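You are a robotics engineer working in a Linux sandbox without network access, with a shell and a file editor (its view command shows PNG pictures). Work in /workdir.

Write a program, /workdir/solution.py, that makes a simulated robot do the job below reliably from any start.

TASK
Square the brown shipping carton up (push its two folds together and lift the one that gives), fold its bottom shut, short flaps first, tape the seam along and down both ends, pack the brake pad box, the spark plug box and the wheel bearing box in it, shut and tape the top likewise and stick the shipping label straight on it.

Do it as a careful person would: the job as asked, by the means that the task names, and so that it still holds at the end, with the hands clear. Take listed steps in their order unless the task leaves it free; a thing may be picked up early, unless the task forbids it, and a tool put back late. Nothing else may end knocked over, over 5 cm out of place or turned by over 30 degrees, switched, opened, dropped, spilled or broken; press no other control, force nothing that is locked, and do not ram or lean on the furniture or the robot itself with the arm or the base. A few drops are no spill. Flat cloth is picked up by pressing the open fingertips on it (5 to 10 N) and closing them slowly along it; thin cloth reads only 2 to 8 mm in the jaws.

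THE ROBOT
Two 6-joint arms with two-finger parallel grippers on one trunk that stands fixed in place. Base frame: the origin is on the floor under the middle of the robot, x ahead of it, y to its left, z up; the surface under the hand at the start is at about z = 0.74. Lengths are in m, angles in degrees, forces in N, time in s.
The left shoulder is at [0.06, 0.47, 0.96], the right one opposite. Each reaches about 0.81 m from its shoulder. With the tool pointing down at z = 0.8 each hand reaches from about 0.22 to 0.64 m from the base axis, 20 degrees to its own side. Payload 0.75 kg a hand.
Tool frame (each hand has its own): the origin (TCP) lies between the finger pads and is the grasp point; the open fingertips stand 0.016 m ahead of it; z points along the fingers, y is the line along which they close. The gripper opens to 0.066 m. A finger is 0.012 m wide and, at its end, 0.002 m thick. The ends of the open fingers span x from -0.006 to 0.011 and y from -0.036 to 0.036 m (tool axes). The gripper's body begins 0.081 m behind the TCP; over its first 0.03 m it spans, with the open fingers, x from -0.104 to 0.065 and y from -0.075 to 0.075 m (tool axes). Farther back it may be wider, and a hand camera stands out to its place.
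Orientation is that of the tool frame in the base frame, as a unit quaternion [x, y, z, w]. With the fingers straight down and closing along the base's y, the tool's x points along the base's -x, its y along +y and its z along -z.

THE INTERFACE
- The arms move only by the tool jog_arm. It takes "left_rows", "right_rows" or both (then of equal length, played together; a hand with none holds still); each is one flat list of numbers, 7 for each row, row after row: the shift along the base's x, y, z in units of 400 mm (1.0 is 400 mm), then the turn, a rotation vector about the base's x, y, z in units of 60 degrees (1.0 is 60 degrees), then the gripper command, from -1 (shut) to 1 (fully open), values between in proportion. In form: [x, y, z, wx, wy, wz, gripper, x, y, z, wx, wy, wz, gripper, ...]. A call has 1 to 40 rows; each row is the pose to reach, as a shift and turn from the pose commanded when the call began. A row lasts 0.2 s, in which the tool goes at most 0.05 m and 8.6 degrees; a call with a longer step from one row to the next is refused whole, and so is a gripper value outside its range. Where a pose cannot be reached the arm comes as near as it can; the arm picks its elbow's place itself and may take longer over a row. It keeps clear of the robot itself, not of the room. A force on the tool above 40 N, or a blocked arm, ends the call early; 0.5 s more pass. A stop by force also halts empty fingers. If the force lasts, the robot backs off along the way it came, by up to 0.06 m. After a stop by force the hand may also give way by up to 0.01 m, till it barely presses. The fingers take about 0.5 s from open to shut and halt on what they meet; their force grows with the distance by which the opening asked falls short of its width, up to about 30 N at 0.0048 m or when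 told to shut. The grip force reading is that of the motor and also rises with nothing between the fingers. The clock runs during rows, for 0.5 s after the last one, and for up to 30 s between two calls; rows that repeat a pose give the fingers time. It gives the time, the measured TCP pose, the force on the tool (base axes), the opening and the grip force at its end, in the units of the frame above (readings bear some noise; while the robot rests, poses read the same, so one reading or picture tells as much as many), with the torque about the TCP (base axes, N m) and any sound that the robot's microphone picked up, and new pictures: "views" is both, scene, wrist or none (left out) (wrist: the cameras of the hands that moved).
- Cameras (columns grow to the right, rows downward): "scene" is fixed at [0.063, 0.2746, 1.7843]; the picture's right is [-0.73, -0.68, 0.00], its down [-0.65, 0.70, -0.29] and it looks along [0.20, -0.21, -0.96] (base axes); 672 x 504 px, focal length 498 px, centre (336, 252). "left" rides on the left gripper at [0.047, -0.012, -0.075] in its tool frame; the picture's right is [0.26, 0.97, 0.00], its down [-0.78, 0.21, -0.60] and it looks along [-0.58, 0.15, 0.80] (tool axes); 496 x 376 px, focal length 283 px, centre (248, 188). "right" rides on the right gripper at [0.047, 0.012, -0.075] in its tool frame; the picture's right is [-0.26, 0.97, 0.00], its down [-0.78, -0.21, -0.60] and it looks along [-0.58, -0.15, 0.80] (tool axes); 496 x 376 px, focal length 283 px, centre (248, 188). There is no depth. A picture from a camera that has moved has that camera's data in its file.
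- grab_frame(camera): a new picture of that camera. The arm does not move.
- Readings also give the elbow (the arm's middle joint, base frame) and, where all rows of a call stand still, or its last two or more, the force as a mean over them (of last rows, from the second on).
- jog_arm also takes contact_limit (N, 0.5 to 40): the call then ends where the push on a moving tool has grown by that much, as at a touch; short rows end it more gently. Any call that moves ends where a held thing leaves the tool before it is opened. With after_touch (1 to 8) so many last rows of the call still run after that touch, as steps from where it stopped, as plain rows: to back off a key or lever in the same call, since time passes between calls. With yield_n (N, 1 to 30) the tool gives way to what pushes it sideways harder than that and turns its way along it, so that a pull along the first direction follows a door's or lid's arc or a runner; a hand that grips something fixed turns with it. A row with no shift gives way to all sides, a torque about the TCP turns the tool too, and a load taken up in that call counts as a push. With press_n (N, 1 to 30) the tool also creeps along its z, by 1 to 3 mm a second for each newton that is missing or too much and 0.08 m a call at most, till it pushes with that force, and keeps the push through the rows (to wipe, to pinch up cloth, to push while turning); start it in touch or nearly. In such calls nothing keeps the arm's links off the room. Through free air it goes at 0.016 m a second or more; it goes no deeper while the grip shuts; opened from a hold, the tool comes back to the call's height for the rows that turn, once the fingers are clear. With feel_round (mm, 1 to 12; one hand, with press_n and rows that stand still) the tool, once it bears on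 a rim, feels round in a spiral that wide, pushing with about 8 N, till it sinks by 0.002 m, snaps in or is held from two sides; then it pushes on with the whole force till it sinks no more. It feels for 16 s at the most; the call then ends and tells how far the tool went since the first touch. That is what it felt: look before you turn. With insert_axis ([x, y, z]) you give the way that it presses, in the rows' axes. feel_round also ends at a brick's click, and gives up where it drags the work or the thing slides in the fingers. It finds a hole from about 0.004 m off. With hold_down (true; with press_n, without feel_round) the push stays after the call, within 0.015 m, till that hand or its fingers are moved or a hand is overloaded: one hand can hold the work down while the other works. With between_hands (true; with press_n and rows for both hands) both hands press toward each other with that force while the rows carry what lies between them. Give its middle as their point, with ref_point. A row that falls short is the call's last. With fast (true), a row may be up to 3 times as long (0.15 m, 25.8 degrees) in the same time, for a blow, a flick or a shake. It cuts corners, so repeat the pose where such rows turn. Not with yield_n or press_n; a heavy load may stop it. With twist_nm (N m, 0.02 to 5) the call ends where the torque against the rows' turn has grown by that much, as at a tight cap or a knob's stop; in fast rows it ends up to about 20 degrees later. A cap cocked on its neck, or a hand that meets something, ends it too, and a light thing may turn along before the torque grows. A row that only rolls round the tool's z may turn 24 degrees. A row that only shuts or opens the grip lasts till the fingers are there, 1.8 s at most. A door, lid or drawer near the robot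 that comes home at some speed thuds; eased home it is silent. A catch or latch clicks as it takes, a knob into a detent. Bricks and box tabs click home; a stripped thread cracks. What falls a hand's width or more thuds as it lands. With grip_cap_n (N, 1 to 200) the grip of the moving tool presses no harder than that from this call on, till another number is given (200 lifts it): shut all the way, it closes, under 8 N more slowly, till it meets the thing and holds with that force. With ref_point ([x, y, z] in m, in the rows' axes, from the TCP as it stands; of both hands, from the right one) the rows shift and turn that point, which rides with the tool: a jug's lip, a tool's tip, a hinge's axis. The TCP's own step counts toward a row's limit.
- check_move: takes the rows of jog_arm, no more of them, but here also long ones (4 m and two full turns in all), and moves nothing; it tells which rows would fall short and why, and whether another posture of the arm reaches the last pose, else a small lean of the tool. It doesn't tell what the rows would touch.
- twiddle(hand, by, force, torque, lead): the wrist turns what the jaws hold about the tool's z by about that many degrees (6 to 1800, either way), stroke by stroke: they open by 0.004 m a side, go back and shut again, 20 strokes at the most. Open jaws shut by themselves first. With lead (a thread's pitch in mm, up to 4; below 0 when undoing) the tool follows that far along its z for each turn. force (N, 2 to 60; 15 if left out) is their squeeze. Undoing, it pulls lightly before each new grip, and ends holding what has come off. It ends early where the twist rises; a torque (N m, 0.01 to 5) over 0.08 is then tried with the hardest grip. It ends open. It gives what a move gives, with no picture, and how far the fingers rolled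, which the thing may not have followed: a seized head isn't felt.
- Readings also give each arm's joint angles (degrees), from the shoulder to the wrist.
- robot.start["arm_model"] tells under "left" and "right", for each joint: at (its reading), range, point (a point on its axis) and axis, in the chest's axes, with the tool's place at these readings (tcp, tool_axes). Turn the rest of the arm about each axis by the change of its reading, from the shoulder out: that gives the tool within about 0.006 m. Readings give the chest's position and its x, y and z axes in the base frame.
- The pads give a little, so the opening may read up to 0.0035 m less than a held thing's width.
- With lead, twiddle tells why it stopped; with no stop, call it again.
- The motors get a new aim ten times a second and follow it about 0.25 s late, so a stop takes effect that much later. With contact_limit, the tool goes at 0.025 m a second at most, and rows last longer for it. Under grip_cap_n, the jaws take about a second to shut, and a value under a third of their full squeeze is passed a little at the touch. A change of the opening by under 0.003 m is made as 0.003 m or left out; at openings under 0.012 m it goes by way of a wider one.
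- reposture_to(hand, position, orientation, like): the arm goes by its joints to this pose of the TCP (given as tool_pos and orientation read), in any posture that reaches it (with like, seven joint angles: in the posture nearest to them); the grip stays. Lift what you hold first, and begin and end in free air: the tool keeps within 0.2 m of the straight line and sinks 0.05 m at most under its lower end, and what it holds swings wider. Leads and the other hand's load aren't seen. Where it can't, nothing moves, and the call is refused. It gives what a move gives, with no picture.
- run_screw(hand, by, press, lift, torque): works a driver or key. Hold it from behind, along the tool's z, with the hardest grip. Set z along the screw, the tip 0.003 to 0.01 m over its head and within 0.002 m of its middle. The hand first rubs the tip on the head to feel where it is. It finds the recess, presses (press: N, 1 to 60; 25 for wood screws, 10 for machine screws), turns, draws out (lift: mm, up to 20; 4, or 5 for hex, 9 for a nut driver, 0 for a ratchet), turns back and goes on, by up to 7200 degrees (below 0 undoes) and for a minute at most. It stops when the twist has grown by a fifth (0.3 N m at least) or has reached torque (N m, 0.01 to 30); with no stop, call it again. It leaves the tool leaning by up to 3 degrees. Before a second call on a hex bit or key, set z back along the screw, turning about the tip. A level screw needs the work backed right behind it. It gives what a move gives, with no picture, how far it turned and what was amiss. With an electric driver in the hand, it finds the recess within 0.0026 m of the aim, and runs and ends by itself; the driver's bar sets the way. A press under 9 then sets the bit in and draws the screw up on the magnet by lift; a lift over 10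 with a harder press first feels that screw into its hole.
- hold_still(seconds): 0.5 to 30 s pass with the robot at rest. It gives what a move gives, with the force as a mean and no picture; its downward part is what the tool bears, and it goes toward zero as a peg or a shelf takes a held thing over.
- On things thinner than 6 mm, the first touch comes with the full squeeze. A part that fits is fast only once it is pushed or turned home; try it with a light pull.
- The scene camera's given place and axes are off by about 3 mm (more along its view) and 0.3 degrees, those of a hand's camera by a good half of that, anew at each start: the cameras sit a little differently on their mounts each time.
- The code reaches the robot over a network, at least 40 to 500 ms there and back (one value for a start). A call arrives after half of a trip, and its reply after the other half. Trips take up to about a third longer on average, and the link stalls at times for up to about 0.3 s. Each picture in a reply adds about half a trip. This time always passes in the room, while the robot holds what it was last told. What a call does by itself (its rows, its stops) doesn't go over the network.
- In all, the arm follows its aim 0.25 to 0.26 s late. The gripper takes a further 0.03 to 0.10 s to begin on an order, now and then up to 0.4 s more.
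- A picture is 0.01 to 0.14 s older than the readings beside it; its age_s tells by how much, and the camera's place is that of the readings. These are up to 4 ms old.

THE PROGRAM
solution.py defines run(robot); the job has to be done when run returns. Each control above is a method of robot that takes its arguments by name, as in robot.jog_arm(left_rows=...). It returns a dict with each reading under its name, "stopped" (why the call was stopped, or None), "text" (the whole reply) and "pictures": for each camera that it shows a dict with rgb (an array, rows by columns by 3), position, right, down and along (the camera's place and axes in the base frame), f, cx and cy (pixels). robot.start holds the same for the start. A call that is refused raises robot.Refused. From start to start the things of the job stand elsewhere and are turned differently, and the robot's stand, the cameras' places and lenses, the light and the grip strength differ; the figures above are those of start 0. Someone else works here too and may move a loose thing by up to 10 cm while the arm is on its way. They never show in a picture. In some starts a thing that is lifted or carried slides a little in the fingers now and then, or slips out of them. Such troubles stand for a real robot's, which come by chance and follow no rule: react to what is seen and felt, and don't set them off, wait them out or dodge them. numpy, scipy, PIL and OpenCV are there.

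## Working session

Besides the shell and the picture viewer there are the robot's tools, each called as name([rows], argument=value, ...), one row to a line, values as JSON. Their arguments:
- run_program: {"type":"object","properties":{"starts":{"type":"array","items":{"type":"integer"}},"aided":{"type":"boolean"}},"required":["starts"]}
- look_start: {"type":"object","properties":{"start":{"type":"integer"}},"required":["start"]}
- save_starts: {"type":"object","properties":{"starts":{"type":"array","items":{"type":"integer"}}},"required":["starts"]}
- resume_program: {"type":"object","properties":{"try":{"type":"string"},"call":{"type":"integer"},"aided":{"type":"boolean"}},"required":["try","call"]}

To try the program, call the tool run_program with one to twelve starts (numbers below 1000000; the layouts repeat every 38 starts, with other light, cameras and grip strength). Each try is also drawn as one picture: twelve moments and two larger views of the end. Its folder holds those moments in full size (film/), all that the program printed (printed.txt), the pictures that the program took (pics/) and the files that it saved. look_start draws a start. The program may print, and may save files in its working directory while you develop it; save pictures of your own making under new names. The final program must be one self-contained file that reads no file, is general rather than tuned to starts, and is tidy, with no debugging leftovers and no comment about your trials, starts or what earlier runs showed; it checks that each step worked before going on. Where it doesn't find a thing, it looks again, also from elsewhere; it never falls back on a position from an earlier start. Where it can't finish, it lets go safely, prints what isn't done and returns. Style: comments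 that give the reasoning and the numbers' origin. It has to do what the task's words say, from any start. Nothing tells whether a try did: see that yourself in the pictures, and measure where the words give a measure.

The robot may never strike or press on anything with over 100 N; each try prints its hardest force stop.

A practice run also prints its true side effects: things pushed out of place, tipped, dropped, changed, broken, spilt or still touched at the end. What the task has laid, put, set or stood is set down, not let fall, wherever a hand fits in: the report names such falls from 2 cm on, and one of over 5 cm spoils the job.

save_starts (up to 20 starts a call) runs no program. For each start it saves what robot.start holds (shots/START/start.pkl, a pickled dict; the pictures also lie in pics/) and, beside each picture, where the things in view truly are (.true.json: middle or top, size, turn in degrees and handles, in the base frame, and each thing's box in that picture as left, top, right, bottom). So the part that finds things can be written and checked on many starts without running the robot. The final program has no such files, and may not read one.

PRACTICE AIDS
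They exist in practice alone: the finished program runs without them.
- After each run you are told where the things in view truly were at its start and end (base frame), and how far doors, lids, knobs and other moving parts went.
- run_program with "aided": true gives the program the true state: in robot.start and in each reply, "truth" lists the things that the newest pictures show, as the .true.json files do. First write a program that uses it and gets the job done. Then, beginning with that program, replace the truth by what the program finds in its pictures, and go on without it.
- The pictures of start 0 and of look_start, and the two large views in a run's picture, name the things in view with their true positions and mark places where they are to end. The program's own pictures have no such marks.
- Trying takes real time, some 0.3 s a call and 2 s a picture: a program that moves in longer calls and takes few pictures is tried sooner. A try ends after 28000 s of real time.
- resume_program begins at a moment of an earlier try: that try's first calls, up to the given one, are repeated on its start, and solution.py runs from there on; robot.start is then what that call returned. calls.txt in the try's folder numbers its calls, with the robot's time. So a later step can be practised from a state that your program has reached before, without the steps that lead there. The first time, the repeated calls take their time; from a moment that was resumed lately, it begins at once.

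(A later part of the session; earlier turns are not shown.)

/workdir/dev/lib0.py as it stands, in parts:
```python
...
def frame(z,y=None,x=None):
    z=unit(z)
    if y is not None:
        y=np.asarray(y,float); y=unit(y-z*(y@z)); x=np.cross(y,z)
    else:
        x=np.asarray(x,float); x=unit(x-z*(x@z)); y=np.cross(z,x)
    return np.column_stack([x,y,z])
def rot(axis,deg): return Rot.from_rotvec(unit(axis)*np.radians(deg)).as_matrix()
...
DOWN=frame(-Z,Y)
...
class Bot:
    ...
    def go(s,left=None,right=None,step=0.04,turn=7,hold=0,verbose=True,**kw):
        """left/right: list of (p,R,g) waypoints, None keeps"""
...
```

View /tmp/m.png

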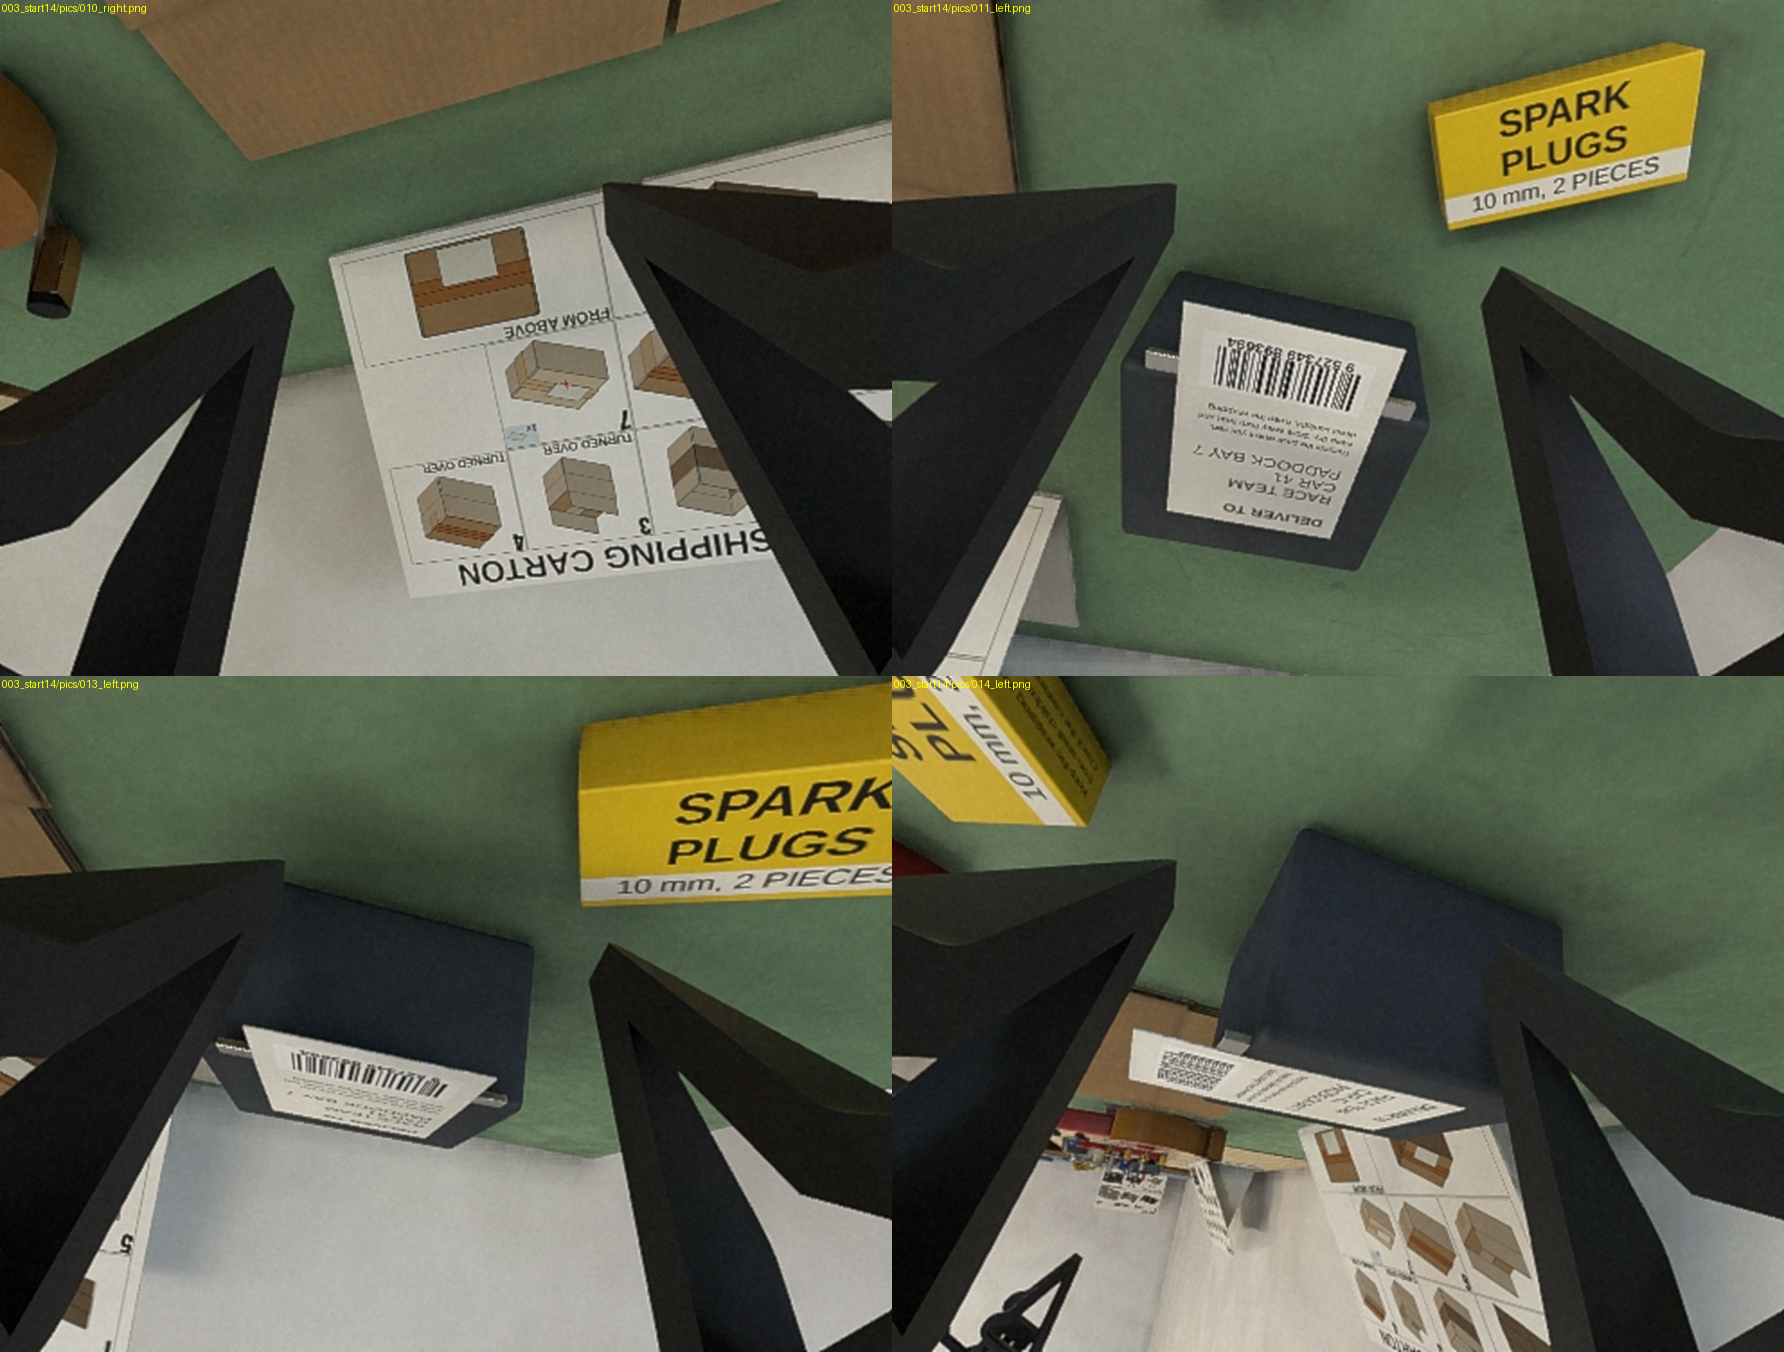

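View /tmp/a.png

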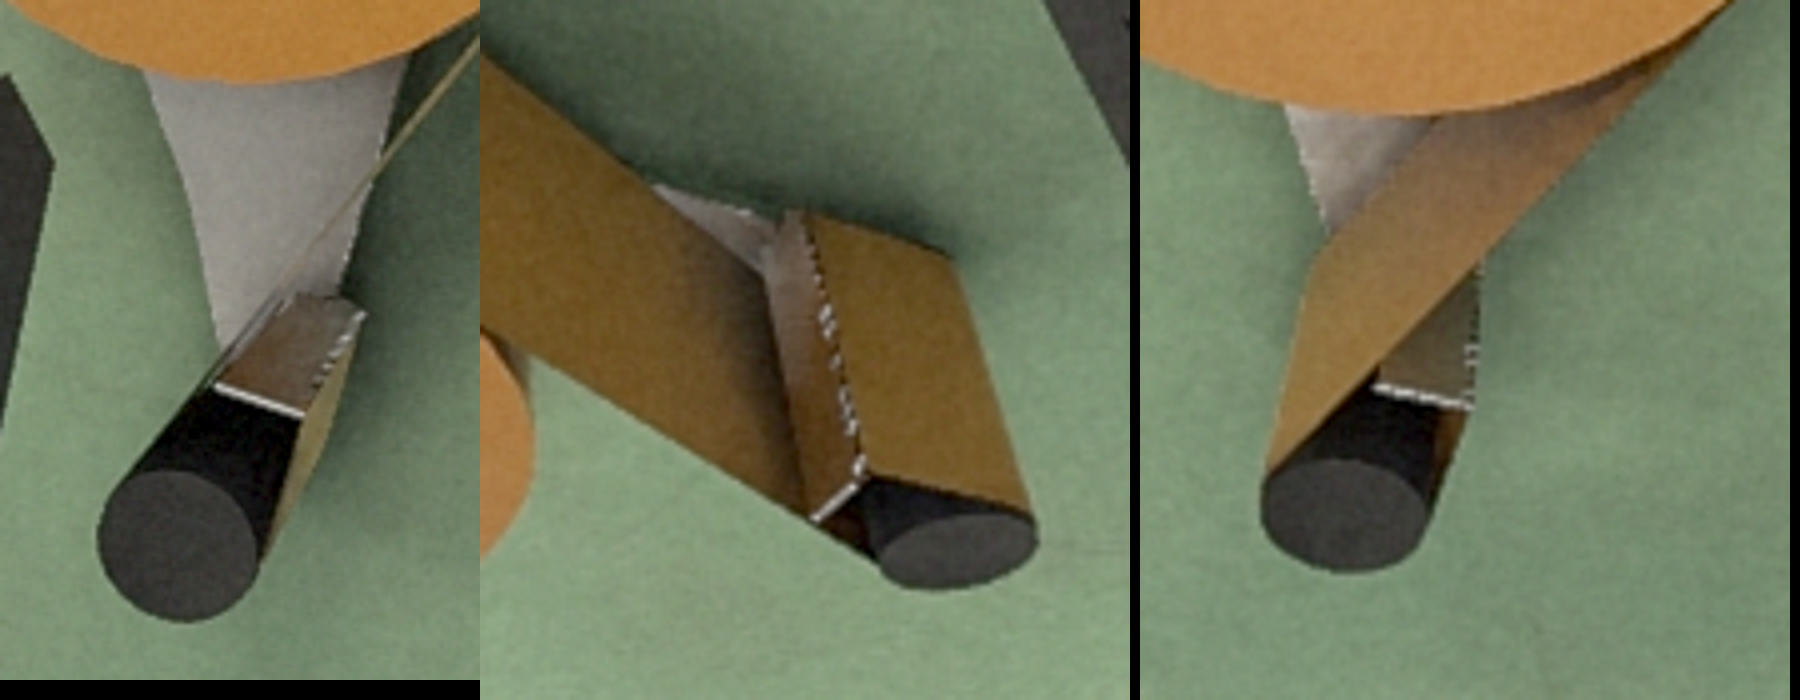

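```bash
cd /workdir/dev; cat > vis.py <<'EOF'
import numpy as np, json, cv2
from PIL import Image
def load(p):
    p=p.replace('.png','')
    d=json.load(open(p+'.json')); d['rgb']=np.array(Image.open(p+'.png').convert('RGB')); return d
def proj(c,P):
    Q=np.asarray(P,float)-c['position']; z=Q@np.array(c['along'])
    return np.stack([c['cx']+c['f']*(Q@np.array(c['right']))/z,c['cy']+c['f']*(Q@np.array(c['down']))/z],-1)
def ray(c,u,v): return np.array(c['along'])+(u-c['cx'])/c['f']*np.array(c['right'])+(v-c['cy'])/c['f']*np.array(c['down'])
def onz(c,u,v,z):
    r=ray(c,u,v); return np.array(c['position'])+r*(z-c['position'][2])/r[2]
def rect(c,o,ax,ay,w,h,res):
    i,j=np.meshgrid((np.arange(int(w/res))+.5)*res,(np.arange(int(h/res))+.5)*res)
    P=np.array(o)+i[...,None]*np.array(ax)+j[...,None]*np.array(ay)
    uv=proj(c,P).astype(np.float32)-0.5
    return cv2.remap(c['rgb'],uv[...,0],uv[...,1],cv2.INTER_CUBIC)
def grid(im,res,step,x0,y0,sx=1,sy=1):
    im=im.copy(); h,w=im.shape[:2]
    for k in range(int(w*res/step)+1):
        x=int(k*step/res); o=im.copy(); cv2.line(o,(x,0),(x,h),(255,255,255),1); im=cv2.addWeighted(o,.25,im,.75,0); cv2.putText(im,'%d'%round((x0+sx*k*step)*1000),(x+1,10),0,0.35,(255,255,0))
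    for k in range(int(h*res/step)+1):
        y=int(k*step/res); o=im.copy(); cv2.line(o,(0,y),(w,y),(255,255,255),1); im=cv2.addWeighted(o,.25,im,.75,0); cv2.putText(im,'%d'%round((y0+sy*k*step)*1000),(1,y+10),0,0.35,(255,255,0))
    return im
EOF
python3 - <<'EOF'
import sys; sys.path.insert(0,'/workdir/dev')
from vis import *
import glob
# leaflet from the best scene pictures
ims=[]
for s in range(38):
    t=json.load(open(f'/workdir/shots/{s}/pics/000_scene.true.json'))['things']
    c=load(f'/workdir/shots/{s}/pics/000_scene.png')
    for cam in ('scene','left','right'):
      for x in json.load(open(f'/workdir/shots/{s}/pics/000_{cam}.true.json'))['things']:
        if x['name']=='leaflet': print(s,cam,x)
    print(s,np.round(c['position'],2),c['f'],end=' | ')
# gun averaged in its own frame
acc={0.798:[],0.742:[],0.782:[]}
for s in range(38):
    t={x['name']:x for x in json.load(open(f'/workdir/shots/{s}/pics/000_scene.true.json'))['things']}
    if 'red tape gun' not in t: continue
    g=t['red tape gun']; c=load(f'/workdir/shots/{s}/pics/000_scene.png')
    h=np.array(g['handles'][0])-g['centre']; a=np.radians(g['yaw']); ax=np.array([np.cos(a),np.sin(a),0]); ay=np.array([-np.sin(a),np.cos(a),0])
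    for z in acc:
        o=np.array([*g['centre'][:2],z])-0.18*ax+0.1*ay
        acc[z].append(rect(c,o,ax,-ay,0.36,0.2,0.0004))
print('handle',h@ax,h@ay)
out=[]
for z in acc:
    A=np.array(acc[z]).astype(float); 
    out.append(grid(np.percentile(A,70,axis=0).astype(np.uint8),0.0004,0.02,-0.18,0.1,1,-1))
Image.fromarray(np.vstack([np.hstack(out[:2]),np.hstack([out[2],out[2]*0])])).save('/tmp/a.png')
EOF
```

```text
0 [0.06 0.27 1.78] 497.7 | 1 [0.18 0.18 1.83] 495.9 | 2 [0.17 0.07 1.85] 486.1 | 3 [0.05 0.   2.09] 692.4 | 4 [0.15 0.25 1.82] 476.2 | 5 [-0.15  0.17  2.09] 692.4 | 6 [ 0.15 -0.08  1.78] 396.4 | 7 [0.04 0.03 1.77] 535.1 | 8 [0.06 0.16 1.77] 517.0 | 9 [0.18 0.38 1.77] 522.5 | 10 [-0.22  0.09  2.12] 692.4 | 11 [0.15 0.08 1.77] 513.1 | 12 [0.28 0.04 1.84] 370.3 | 13 scene {'name': 'leaflet', 'centre': [0.687, 0.041, 0.873], 'size': [0.42, 0.193, 0.265], 'yaw': -96.0, 'tilt': 0, 'foot_top_z': [0.74, 1.005], 'box': [175, 0, 413, 159]}
13 left {'name': 'leaflet', 'centre': [0.687, 0.041, 0.873], 'size': [0.42, 0.193, 0.265], 'yaw': -96.0, 'tilt': 0, 'foot_top_z': [0.74, 1.005], 'box': [0, 198, 124, 376]}
13 right {'name': 'leaflet', 'centre': [0.687, 0.041, 0.873], 'size': [0.42, 0.193, 0.265], 'yaw': -96.0, 'tilt': 0, 'foot_top_z': [0.74, 1.005], 'box': [203, 201, 479, 376]}
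13 [0.   0.26 1.74] 543.7 | 14 [0.01 0.28 1.79] 489.8 | 15 [-0.08  0.07  2.17] 692.4 | 16 [0.21 0.08 1.81] 416.1 | 17 [0.04 0.28 1.75] 512.9 | 18 [-0.01  0.23  1.8 ] 461.7 | 19 [0.06 0.18 2.14] 692.4 | 20 scene {'name': 'leaflet', 'centre': [0.744, -0.111, 0.873], 'size': [0.42, 0.193, 0.265], 'yaw': -79.0, 'tilt': 0, 'foot_top_z': [0.74, 1.005], 'box': [436, 129, 672, 404]}
20 left {'name': 'leaflet', 'centre': [0.744, -0.111, 0.873], 'size': [0.42, 0.193, 0.265], 'yaw': -79.0, 'tilt': 0, 'foot_top_z': [0.74, 1.005], 'box': [0, 193, 142, 376]}
20 right {'name': 'leaflet', 'centre': [0.744, -0.111, 0.873], 'size': [0.42, 0.193, 0.265], 'yaw': -79.0, 'tilt': 0, 'foot_top_z': [0.74, 1.005], 'box': [171, 186, 472, 376]}
20 [ 0.27 -0.35  1.75] 506.0 | 21 [-0.05  0.04  2.17] 692.4 | 22 [0.23 0.36 1.83] 498.2 | 23 [0.07 0.19 1.83] 546.6 | 24 [0.   0.06 1.83] 532.1 | 25 [0.16 0.09 1.82] 424.8 | 26 [ 0.22 -0.08  1.82] 390.2 | 27 [0.07 0.24 1.79] 448.8 | 28 [0.22 0.04 1.87] 542.6 | 29 [-0.01  0.28  2.14] 692.4 | 30 scene {'name': 'leaflet', 'centre': [0.773, -0.117, 0.873], 'size': [0.42, 0.193, 0.265], 'yaw': -94.0, 'tilt': 0, 'foot_top_z': [0.74, 1.005], 'box': [108, 0, 326, 214]}
30 left {'name': 'leaflet', 'centre': [0.773, -0.117, 0.873], 'size': [0.42, 0.193, 0.265], 'yaw': -94.0, 'tilt': 0, 'foot_top_z': [0.74, 1.005], 'box': [23, 248, 101, 376]}
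30 right {'name': 'leaflet', 'centre': [0.773, -0.117, 0.873], 'size': [0.42, 0.193, 0.265], 'yaw': -94.0, 'tilt': 0, 'foot_top_z': [0.74, 1.005], 'box': [145, 259, 444, 376]}
30 [0.17 0.28 1.78] 501.6 | 31 [0.17 0.04 1.83] 566.4 | 32 scene {'name': 'leaflet', 'centre': [0.683, -0.013, 0.873], 'size': [0.42, 0.193, 0.265], 'yaw': -103.0, 'tilt': 0, 'foot_top_z': [0.74, 1.005], 'box': [95, 41, 300, 264]}
32 left {'name': 'leaflet', 'centre': [0.683, -0.013, 0.873], 'size': [0.42, 0.193, 0.265], 'yaw': -103.0, 'tilt': 0, 'foot_top_z': [0.74, 1.005], 'box': [0, 196, 155, 376]}
32 right {'name': 'leaflet', 'centre': [0.683, -0.013, 0.873], 'size': [0.42, 0.193, 0.265], 'yaw': -103.0, 'tilt': 0, 'foot_top_z': [0.74, 1.005], 'box': [135, 218, 465, 376]}
32 [0.17 0.38 1.8 ] 473.0 | 33 [ 0.05 -0.16  2.11] 585.6 | 34 [0.17 0.33 1.85] 549.6 | 35 [0.13 0.21 1.77] 430.2 | 36 [0.09 0.1  1.82] 525.5 | 37 [ 0.12 -0.32  2.11] 597.6 | handle -0.09337827988109518 -0.017043968037046043
```

View /tmp/a.png

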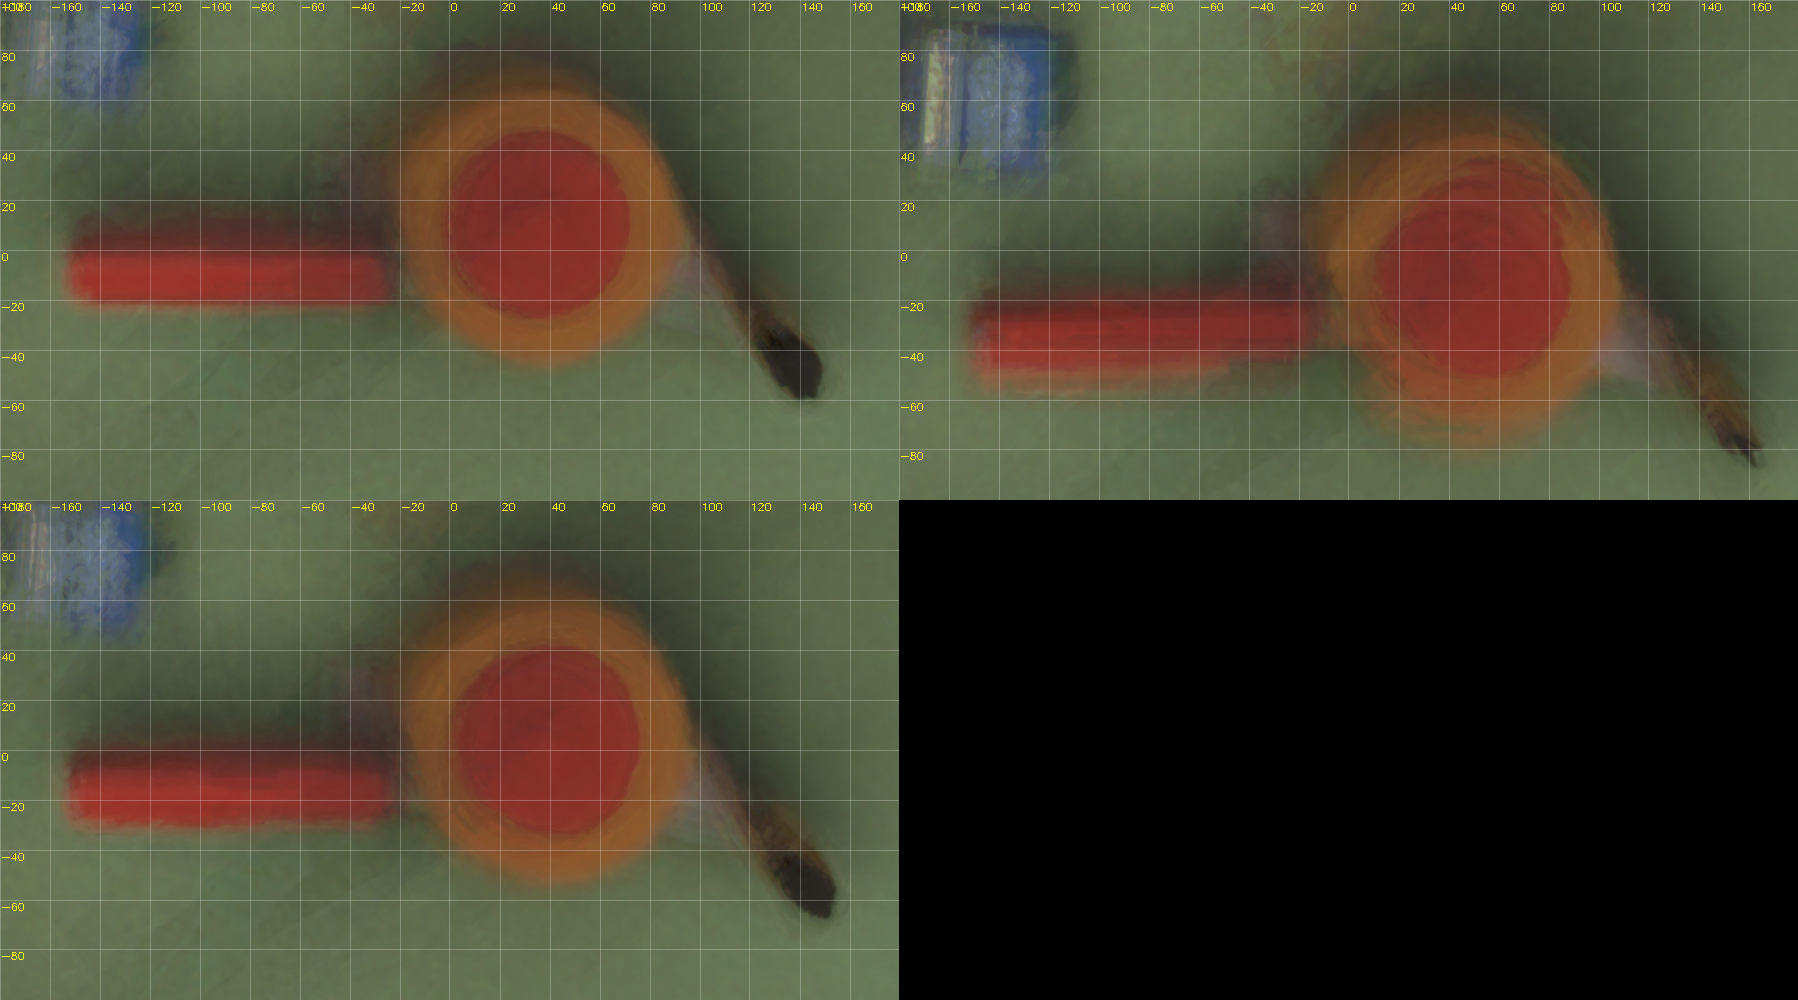

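```bash
cd /workdir/dev; python3 - <<'EOF'
from vis import *
import glob
# super-resolve leaflet by aligning pictures to one reference
ref=load('/workdir/shots/13/pics/000_scene.png')
a=np.radians(-96); ax=np.array([np.cos(a),np.sin(a),0]); ay=np.array([-np.sin(a),np.cos(a),0])
c=np.array([0.687,0.041,0.74])
sift=cv2.SIFT_create()
im0=cv2.resize(load('/workdir/shots/5/pics/000_scene.png')['rgb'],None,fx=3,fy=3,interpolation=cv2.INTER_CUBIC)
src=np.float32([[209,77],[408,26],[424,156],[247,206]])*3; dst=np.float32([[0,0],[1680,0],[1680,1200],[0,1200]])
r0=cv2.warpPerspective(im0,cv2.getPerspectiveTransform(src,dst),(1680,1200))
g=lambda i:cv2.cvtColor(i,cv2.COLOR_RGB2GRAY)
r0s=cv2.resize(r0,None,fx=.4,fy=.4,interpolation=cv2.INTER_AREA)
k0,d0=sift.detectAndCompute(g(r0s),None); A=[]
for f in glob.glob('/workdir/shots/*/pics/000_scene.png'):
    im=cv2.resize(np.array(Image.open(f).convert('RGB')),None,fx=3,fy=3,interpolation=cv2.INTER_LANCZOS4)
    k,d=sift.detectAndCompute(g(im),None)
    m=[a for a,b in cv2.BFMatcher().knnMatch(d0,d,k=2) if a.distance<.75*b.distance]
    if len(m)<40: continue
    H,inl=cv2.findHomography(np.float32([k[x.trainIdx].pt for x in m]),np.float32([k0[x.queryIdx].pt for x in m])/.4,cv2.RANSAC,4)
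    if inl.sum()>90: A.append(cv2.warpPerspective(im,H,(1680,1200)))
print(len(A))
M=np.median(np.array(A),axis=0).astype(np.float32)
M=M+1.5*(M-cv2.GaussianBlur(M,(0,0),5))
Image.fromarray(np.clip(M*1.2,0,255).astype(np.uint8)).save('/tmp/a.png')
EOF
```

```text
36
```

View /tmp/a.png

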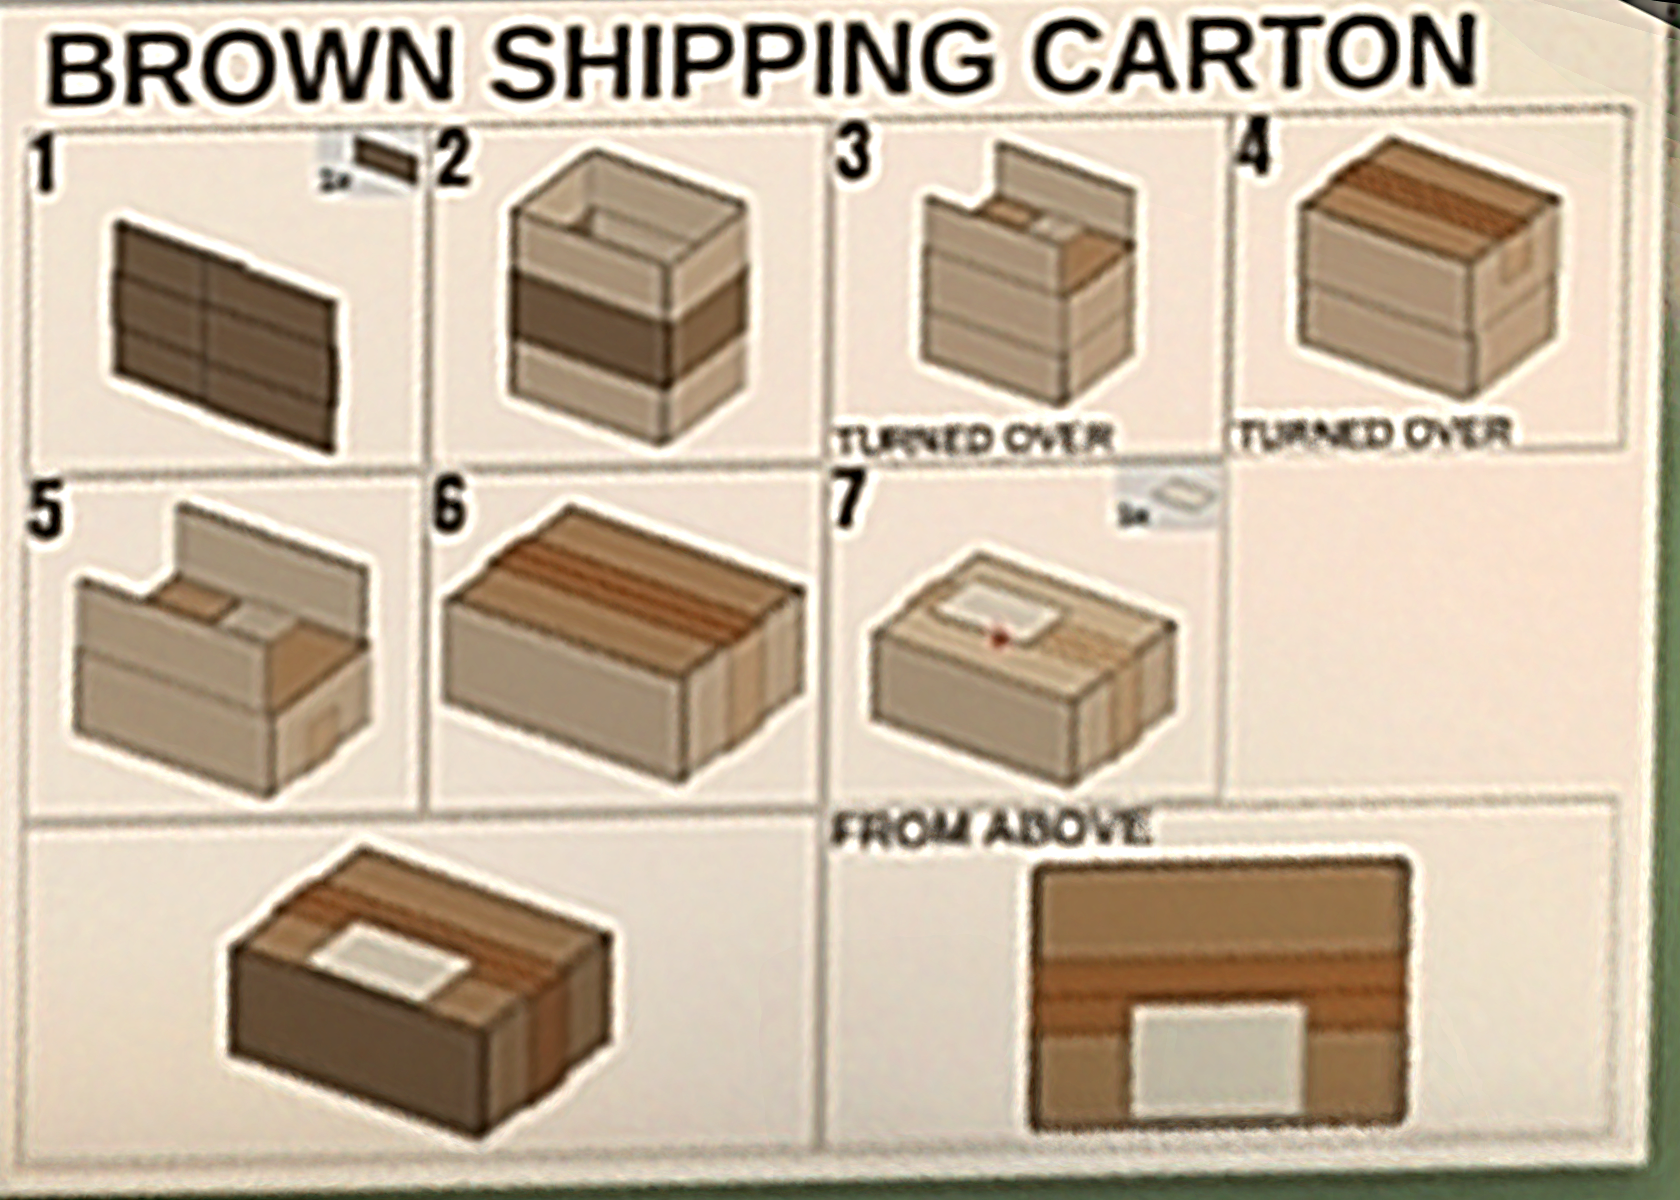

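```bash
cd /workdir/dev; cat > e2.py <<'EOF'
def run(robot):
    b=Bot(robot)
    r=b.go(left=([0.3,0.5,1.05],),right=([0.3,-0.4,1.05],),views='scene')
    b.go(left=([0.25,0.28,1.42],frame([0.2,-1,0],y=[1,0,0])@rot(Z,0),-1),views='scene')
    b.go(left=(None,None,1),hold=3,views='scene')
    b.go(left=(None,b.R['left']@rot(Z,-90),-1),hold=3,views='scene')
    b.go(left=([0.35,0.35,1.0],DOWN,-1))
    # touch the table in steps
    b.go(left=([0.408,0.26,0.80],DOWN,-1),right=([0.408,-0.22,0.80],DOWN,-1),hold=2)
    for z in (0.78,0.77,0.765,0.76,0.755,0.75,0.745,0.74,0.735,0.745,0.755,0.76):
        b.go(left=([0.408,0.26,z],),right=([0.408,-0.22,z],),hold=2)
    b.go(left=([0.408,0.26,0.755],),right=([0.408,-0.22,0.755],),hold=2,views='both')
    for k in range(1,8):
        b.go(left=([0.408,0.26-0.007*k,0.755],),right=([0.408,-0.22+0.007*k,0.755],),hold=2)
        print([ (t['name'][21:],t['centre'],t.get('now')) for t in robot.grab_frame(camera='scene')['truth'] if 'wall' in t['name']])
    b.go(left=(None,),right=(None,),views='both')
EOF
cat lib0.py e2.py > ../solution.py
```

```text
(no output)
```

run_program(starts=[14], aided=true)

```text
start 14: the program ran to its end; ended at 48 s after 34 calls; force stops 1, the hardest at 40 N; side effects: sp carton back is still touched; sp carton left is still touched; picture: runs/004_start14/film.png
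truly, at the start (base frame, m): brown shipping carton middle [0.408, 0.105, 0.742], turned -90.0 degrees; brake pad box middle [0.298, 0.289, 0.755], turned -132.0 degrees; brown shipping carton inside top [0.363, 0.105, 0.828], turned -90.0 degrees; spark plug box middle [0.37, 0.435, 0.752], turned 118.0 degrees; wheel bearing box middle [0.273, -0.29, 0.752], turned -84.0 degrees; shipping label middle [0.493, 0.355, 0.815], turned -90.0 degrees; brown shipping carton back bottom flap middle [0.314, -0.065, 0.752], turned to 0.0 degrees (shut 90.0, open 0.0); label feeder middle [0.519, 0.355, 0.777], turned -90.0 degrees; brown shipping carton back wall middle [0.408, -0.065, 0.752], turned to 178.0 degrees (shut 90.0, open 0.0); brown shipping carton front bottom flap middle [0.314, 0.105, 0.742], turned to 0.0 degrees (shut 90.0, open 0.0); brown shipping carton left bottom flap middle [0.318, 0.14, 0.749], turned to 0.0 degrees (shut 90.0, open 0.0); brown shipping carton left wall middle [0.408, 0.14, 0.749], turned to 2.0 degrees (shut 90.0, open 0.0); brown shipping carton back top flap middle [0.502, -0.065, 0.752], turned to 0.0 degrees (shut 90.0, open 0.0); brown shipping carton front top flap middle [0.502, 0.105, 0.742], turned to 0.0 degrees (shut 90.0, open 0.0); brown shipping carton left top flap middle [0.498, 0.14, 0.749], turned to 0.0 degrees (shut 90.0, open 0.0); red tape gun middle [0.432, -0.331, 0.769], turned 10.0 degrees
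truly, at the end (base frame, m): brake pad box middle [0.298, 0.289, 0.755], turned -132.0 degrees; brown shipping carton inside top [0.366, 0.107, 0.828], turned -90.0 degrees; wheel bearing box middle [0.273, -0.29, 0.752], turned -84.0 degrees; shipping label middle [0.493, 0.355, 0.815], turned -90.0 degrees; brown shipping carton left wall middle [0.41, 0.142, 0.749], turned to 2.0 degrees (shut 90.0, open 0.0); brown shipping carton left top flap middle [0.5, 0.142, 0.749], turned to 0.0 degrees (shut 90.0, open 0.0); brown shipping carton left bottom flap middle [0.321, 0.141, 0.749], turned to 0.0 degrees (shut 90.0, open 0.0); brown shipping carton back wall middle [0.411, -0.063, 0.752], turned to 178.0 degrees (shut 90.0, open 0.0); red tape gun middle [0.432, -0.331, 0.769], turned 10.0 degrees; brown shipping carton back top flap middle [0.505, -0.063, 0.752], turned to 0.0 degrees (shut 90.0, open 0.0); brown shipping carton front top flap middle [0.504, 0.107, 0.742], turned to 0.0 degrees (shut 90.0, open 0.0); brown shipping carton front bottom flap middle [0.317, 0.106, 0.742], turned to 0.0 degrees (shut 90.0, open 0.0); brown shipping carton back bottom flap middle [0.318, -0.064, 0.752], turned to 0.0 degrees (shut 90.0, open 0.0); label feeder middle [0.519, 0.355, 0.777], turned -90.0 degrees; leaflet middle [0.762, 0.02, 0.873], turned -90.0 degrees
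truly, parts that move: brown shipping carton back bottom flap turns from 90 (shut) to 0 (open) degrees: 0 at the start, 0 to 0 on the way, 0 at the end; brown shipping carton back wall turns from 90 (shut) to 0 (open) degrees: 178 at the start, 178 to 178 on the way, 178 at the end; brown shipping carton front bottom flap turns from 90 (shut) to 0 (open) degrees: 0 at the start, 0 to 0 on the way, 0 at the end; brown shipping carton left bottom flap turns from 90 (shut) to 0 (open) degrees: 0 at the start, 0 to 0 on the way, 0 at the end; brown shipping carton left wall turns from 90 (shut) to 0 (open) degrees: 2 at the start, 2 to 2 on the way, 2 at the end; brown shipping carton back top flap turns from 90 (shut) to 0 (open) degrees: 0 at the start, 0 to 0 on the way, 0 at the end; brown shipping carton front top flap turns from 90 (shut) to 0 (open) degrees: 0 at the start, 0 to 0 on the way, 0 at the end; brown shipping carton left top flap turns from 90 (shut) to 0 (open) degrees: 0 at the start, 0 to 0 on the way, 0 at the end
 2.3] w 0.0 g 23.2 q [ 36  36 100   1  44  36]
[(' right wall', [0.408, -0.1, 0.745], 2.0), (' left wall', [0.408, 0.14, 0.749], 2.0), (' back wall', [0.408, -0.065, 0.752], 178.0)]
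t=40.7 l cmd [0.408 0.239 0.755] err mm [-0.3  5.6  0.7] deg [ 0.3 -0.1  0.1] F [-3.8, 3.1, 2.4] w 0.0 g 0.0 q [ 33  33 105  -1  41  34]
t=40.7 r cmd [ 0.408 -0.199  0.755] err mm [ 0.9 -2.6  1. ] deg [ 0.1 -0.1 -0.1] F [-3.6, -3.1, 2.3] w 0.0 g 23.9 q [37 36 99  1 45 36]
[(' right wall', [0.408, -0.1, 0.745], 2.0), (' left wall', [0.408, 0.14, 0.749], 2.0), (' back wall', [0.408, -0.065, 0.752], 178.0)]
t=42.3 l cmd [0.408 0.232 0.755] err mm [0.2 5.  1.1] deg [ 0.3 -0.2  0.1] F [-3.2, 4.3, 1.8] w 0.0 g 0.0 q [ 34  34 104  -1  42  35]
t=42.3 r cmd [ 0.408 -0.192  0.755] err mm [ 2.9 -6.   0.7] deg [ 0.   0.  -0.3] F [-4.9, -5.6, 4.2] w 0.0 g 23.6 q [38 37 98  1 45 37]
[(' left wall', [0.408, 0.14, 0.749], 2.0), (' right wall', [0.408, -0.1, 0.745], 2.0), (' back wall', [0.408, -0.065, 0.752], 178.0)]
t=43.8 l cmd [0.408 0.225 0.755] err mm [0.4 5.1 1.5] deg [ 0.3 -0.1  0.1] F [-4.2, 3.2, 1.8] w 0.0 g 0.1 q [ 35  34 103  -1  43  35]
t=43.8 r cmd [ 0.408 -0.185  0.755] err mm [ 3.4 -6.6  1. ] deg [-0.  -0.1 -0.5] F [-4.0, -5.9, 3.4] w 0.0 g 23.2 q [38 37 96  1 46 38]
[(' left wall', [0.408, 0.14, 0.749], 2.0), (' right wall', [0.408, -0.1, 0.745], 2.0), (' back wall', [0.408, -0.065, 0.752], 178.0)]
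t=45.3 l cmd [0.408 0.218 0.755] err mm [ 1.5 11.1  1.4] deg [0.8 0.  0.5] F [-5.5, 7.7, 6.0] w 0.0 g 0.2 q [ 35  34 102  -1  44  36]
t=45.3 r cmd [ 0.408 -0.178  0.755] err mm [  5.  -12.6   0.8] deg [-0.5  0.2 -0.9] F [-6.2, -10.5, 6.6] w 0.0 g 23.4 q [38 38 95  1 47 38]
[(' left wall', [0.409, 0.141, 0.749], 2.0), (' right wall', [0.409, -0.099, 0.745], 2.0), (' back wall', [0.409, -0.064, 0.752], 178.0)]
t=46.9 l cmd [0.408 0.211 0.755] err mm [ 3.1 18.6  1.3] deg [1.4 0.2 0.7] F [-7.8, 12.7, 10.3] w 0.0 g 0.1 q [ 35  35 101  -2  44  37]
t=46.9 r cmd [ 0.408 -0.171  0.755] err mm [  7.3 -19.1   0.5] deg [-1.   0.4 -1.1] F [-7.3, -14.5, 9.8] w 0.0 g 23.4 q [38 38 94  0 48 39]
[(' left wall', [0.41, 0.142, 0.749], 2.0), (' right wall', [0.411, -0.099, 0.745], 2.0), (' back wall', [0.411, -0.063, 0.752], 178.0)]
t=48.0 l cmd [0.408 0.211 0.755] err mm [ 3.2 18.6  1.4] deg [1.4 0.2 0.7] F [-6.9, 12.9, 9.4] w 0.0 g 0.0 q [ 35  35 101  -2  44  37]
t=48.0 r cmd [ 0.408 -0.171  0.755] err mm [  7.5 -19.    0.5] deg [-1.   0.4 -1.1] F [-7.4, -14.7, 9.2] w 0.0 g 23.0 q [38 38 94  0 48 39]
```

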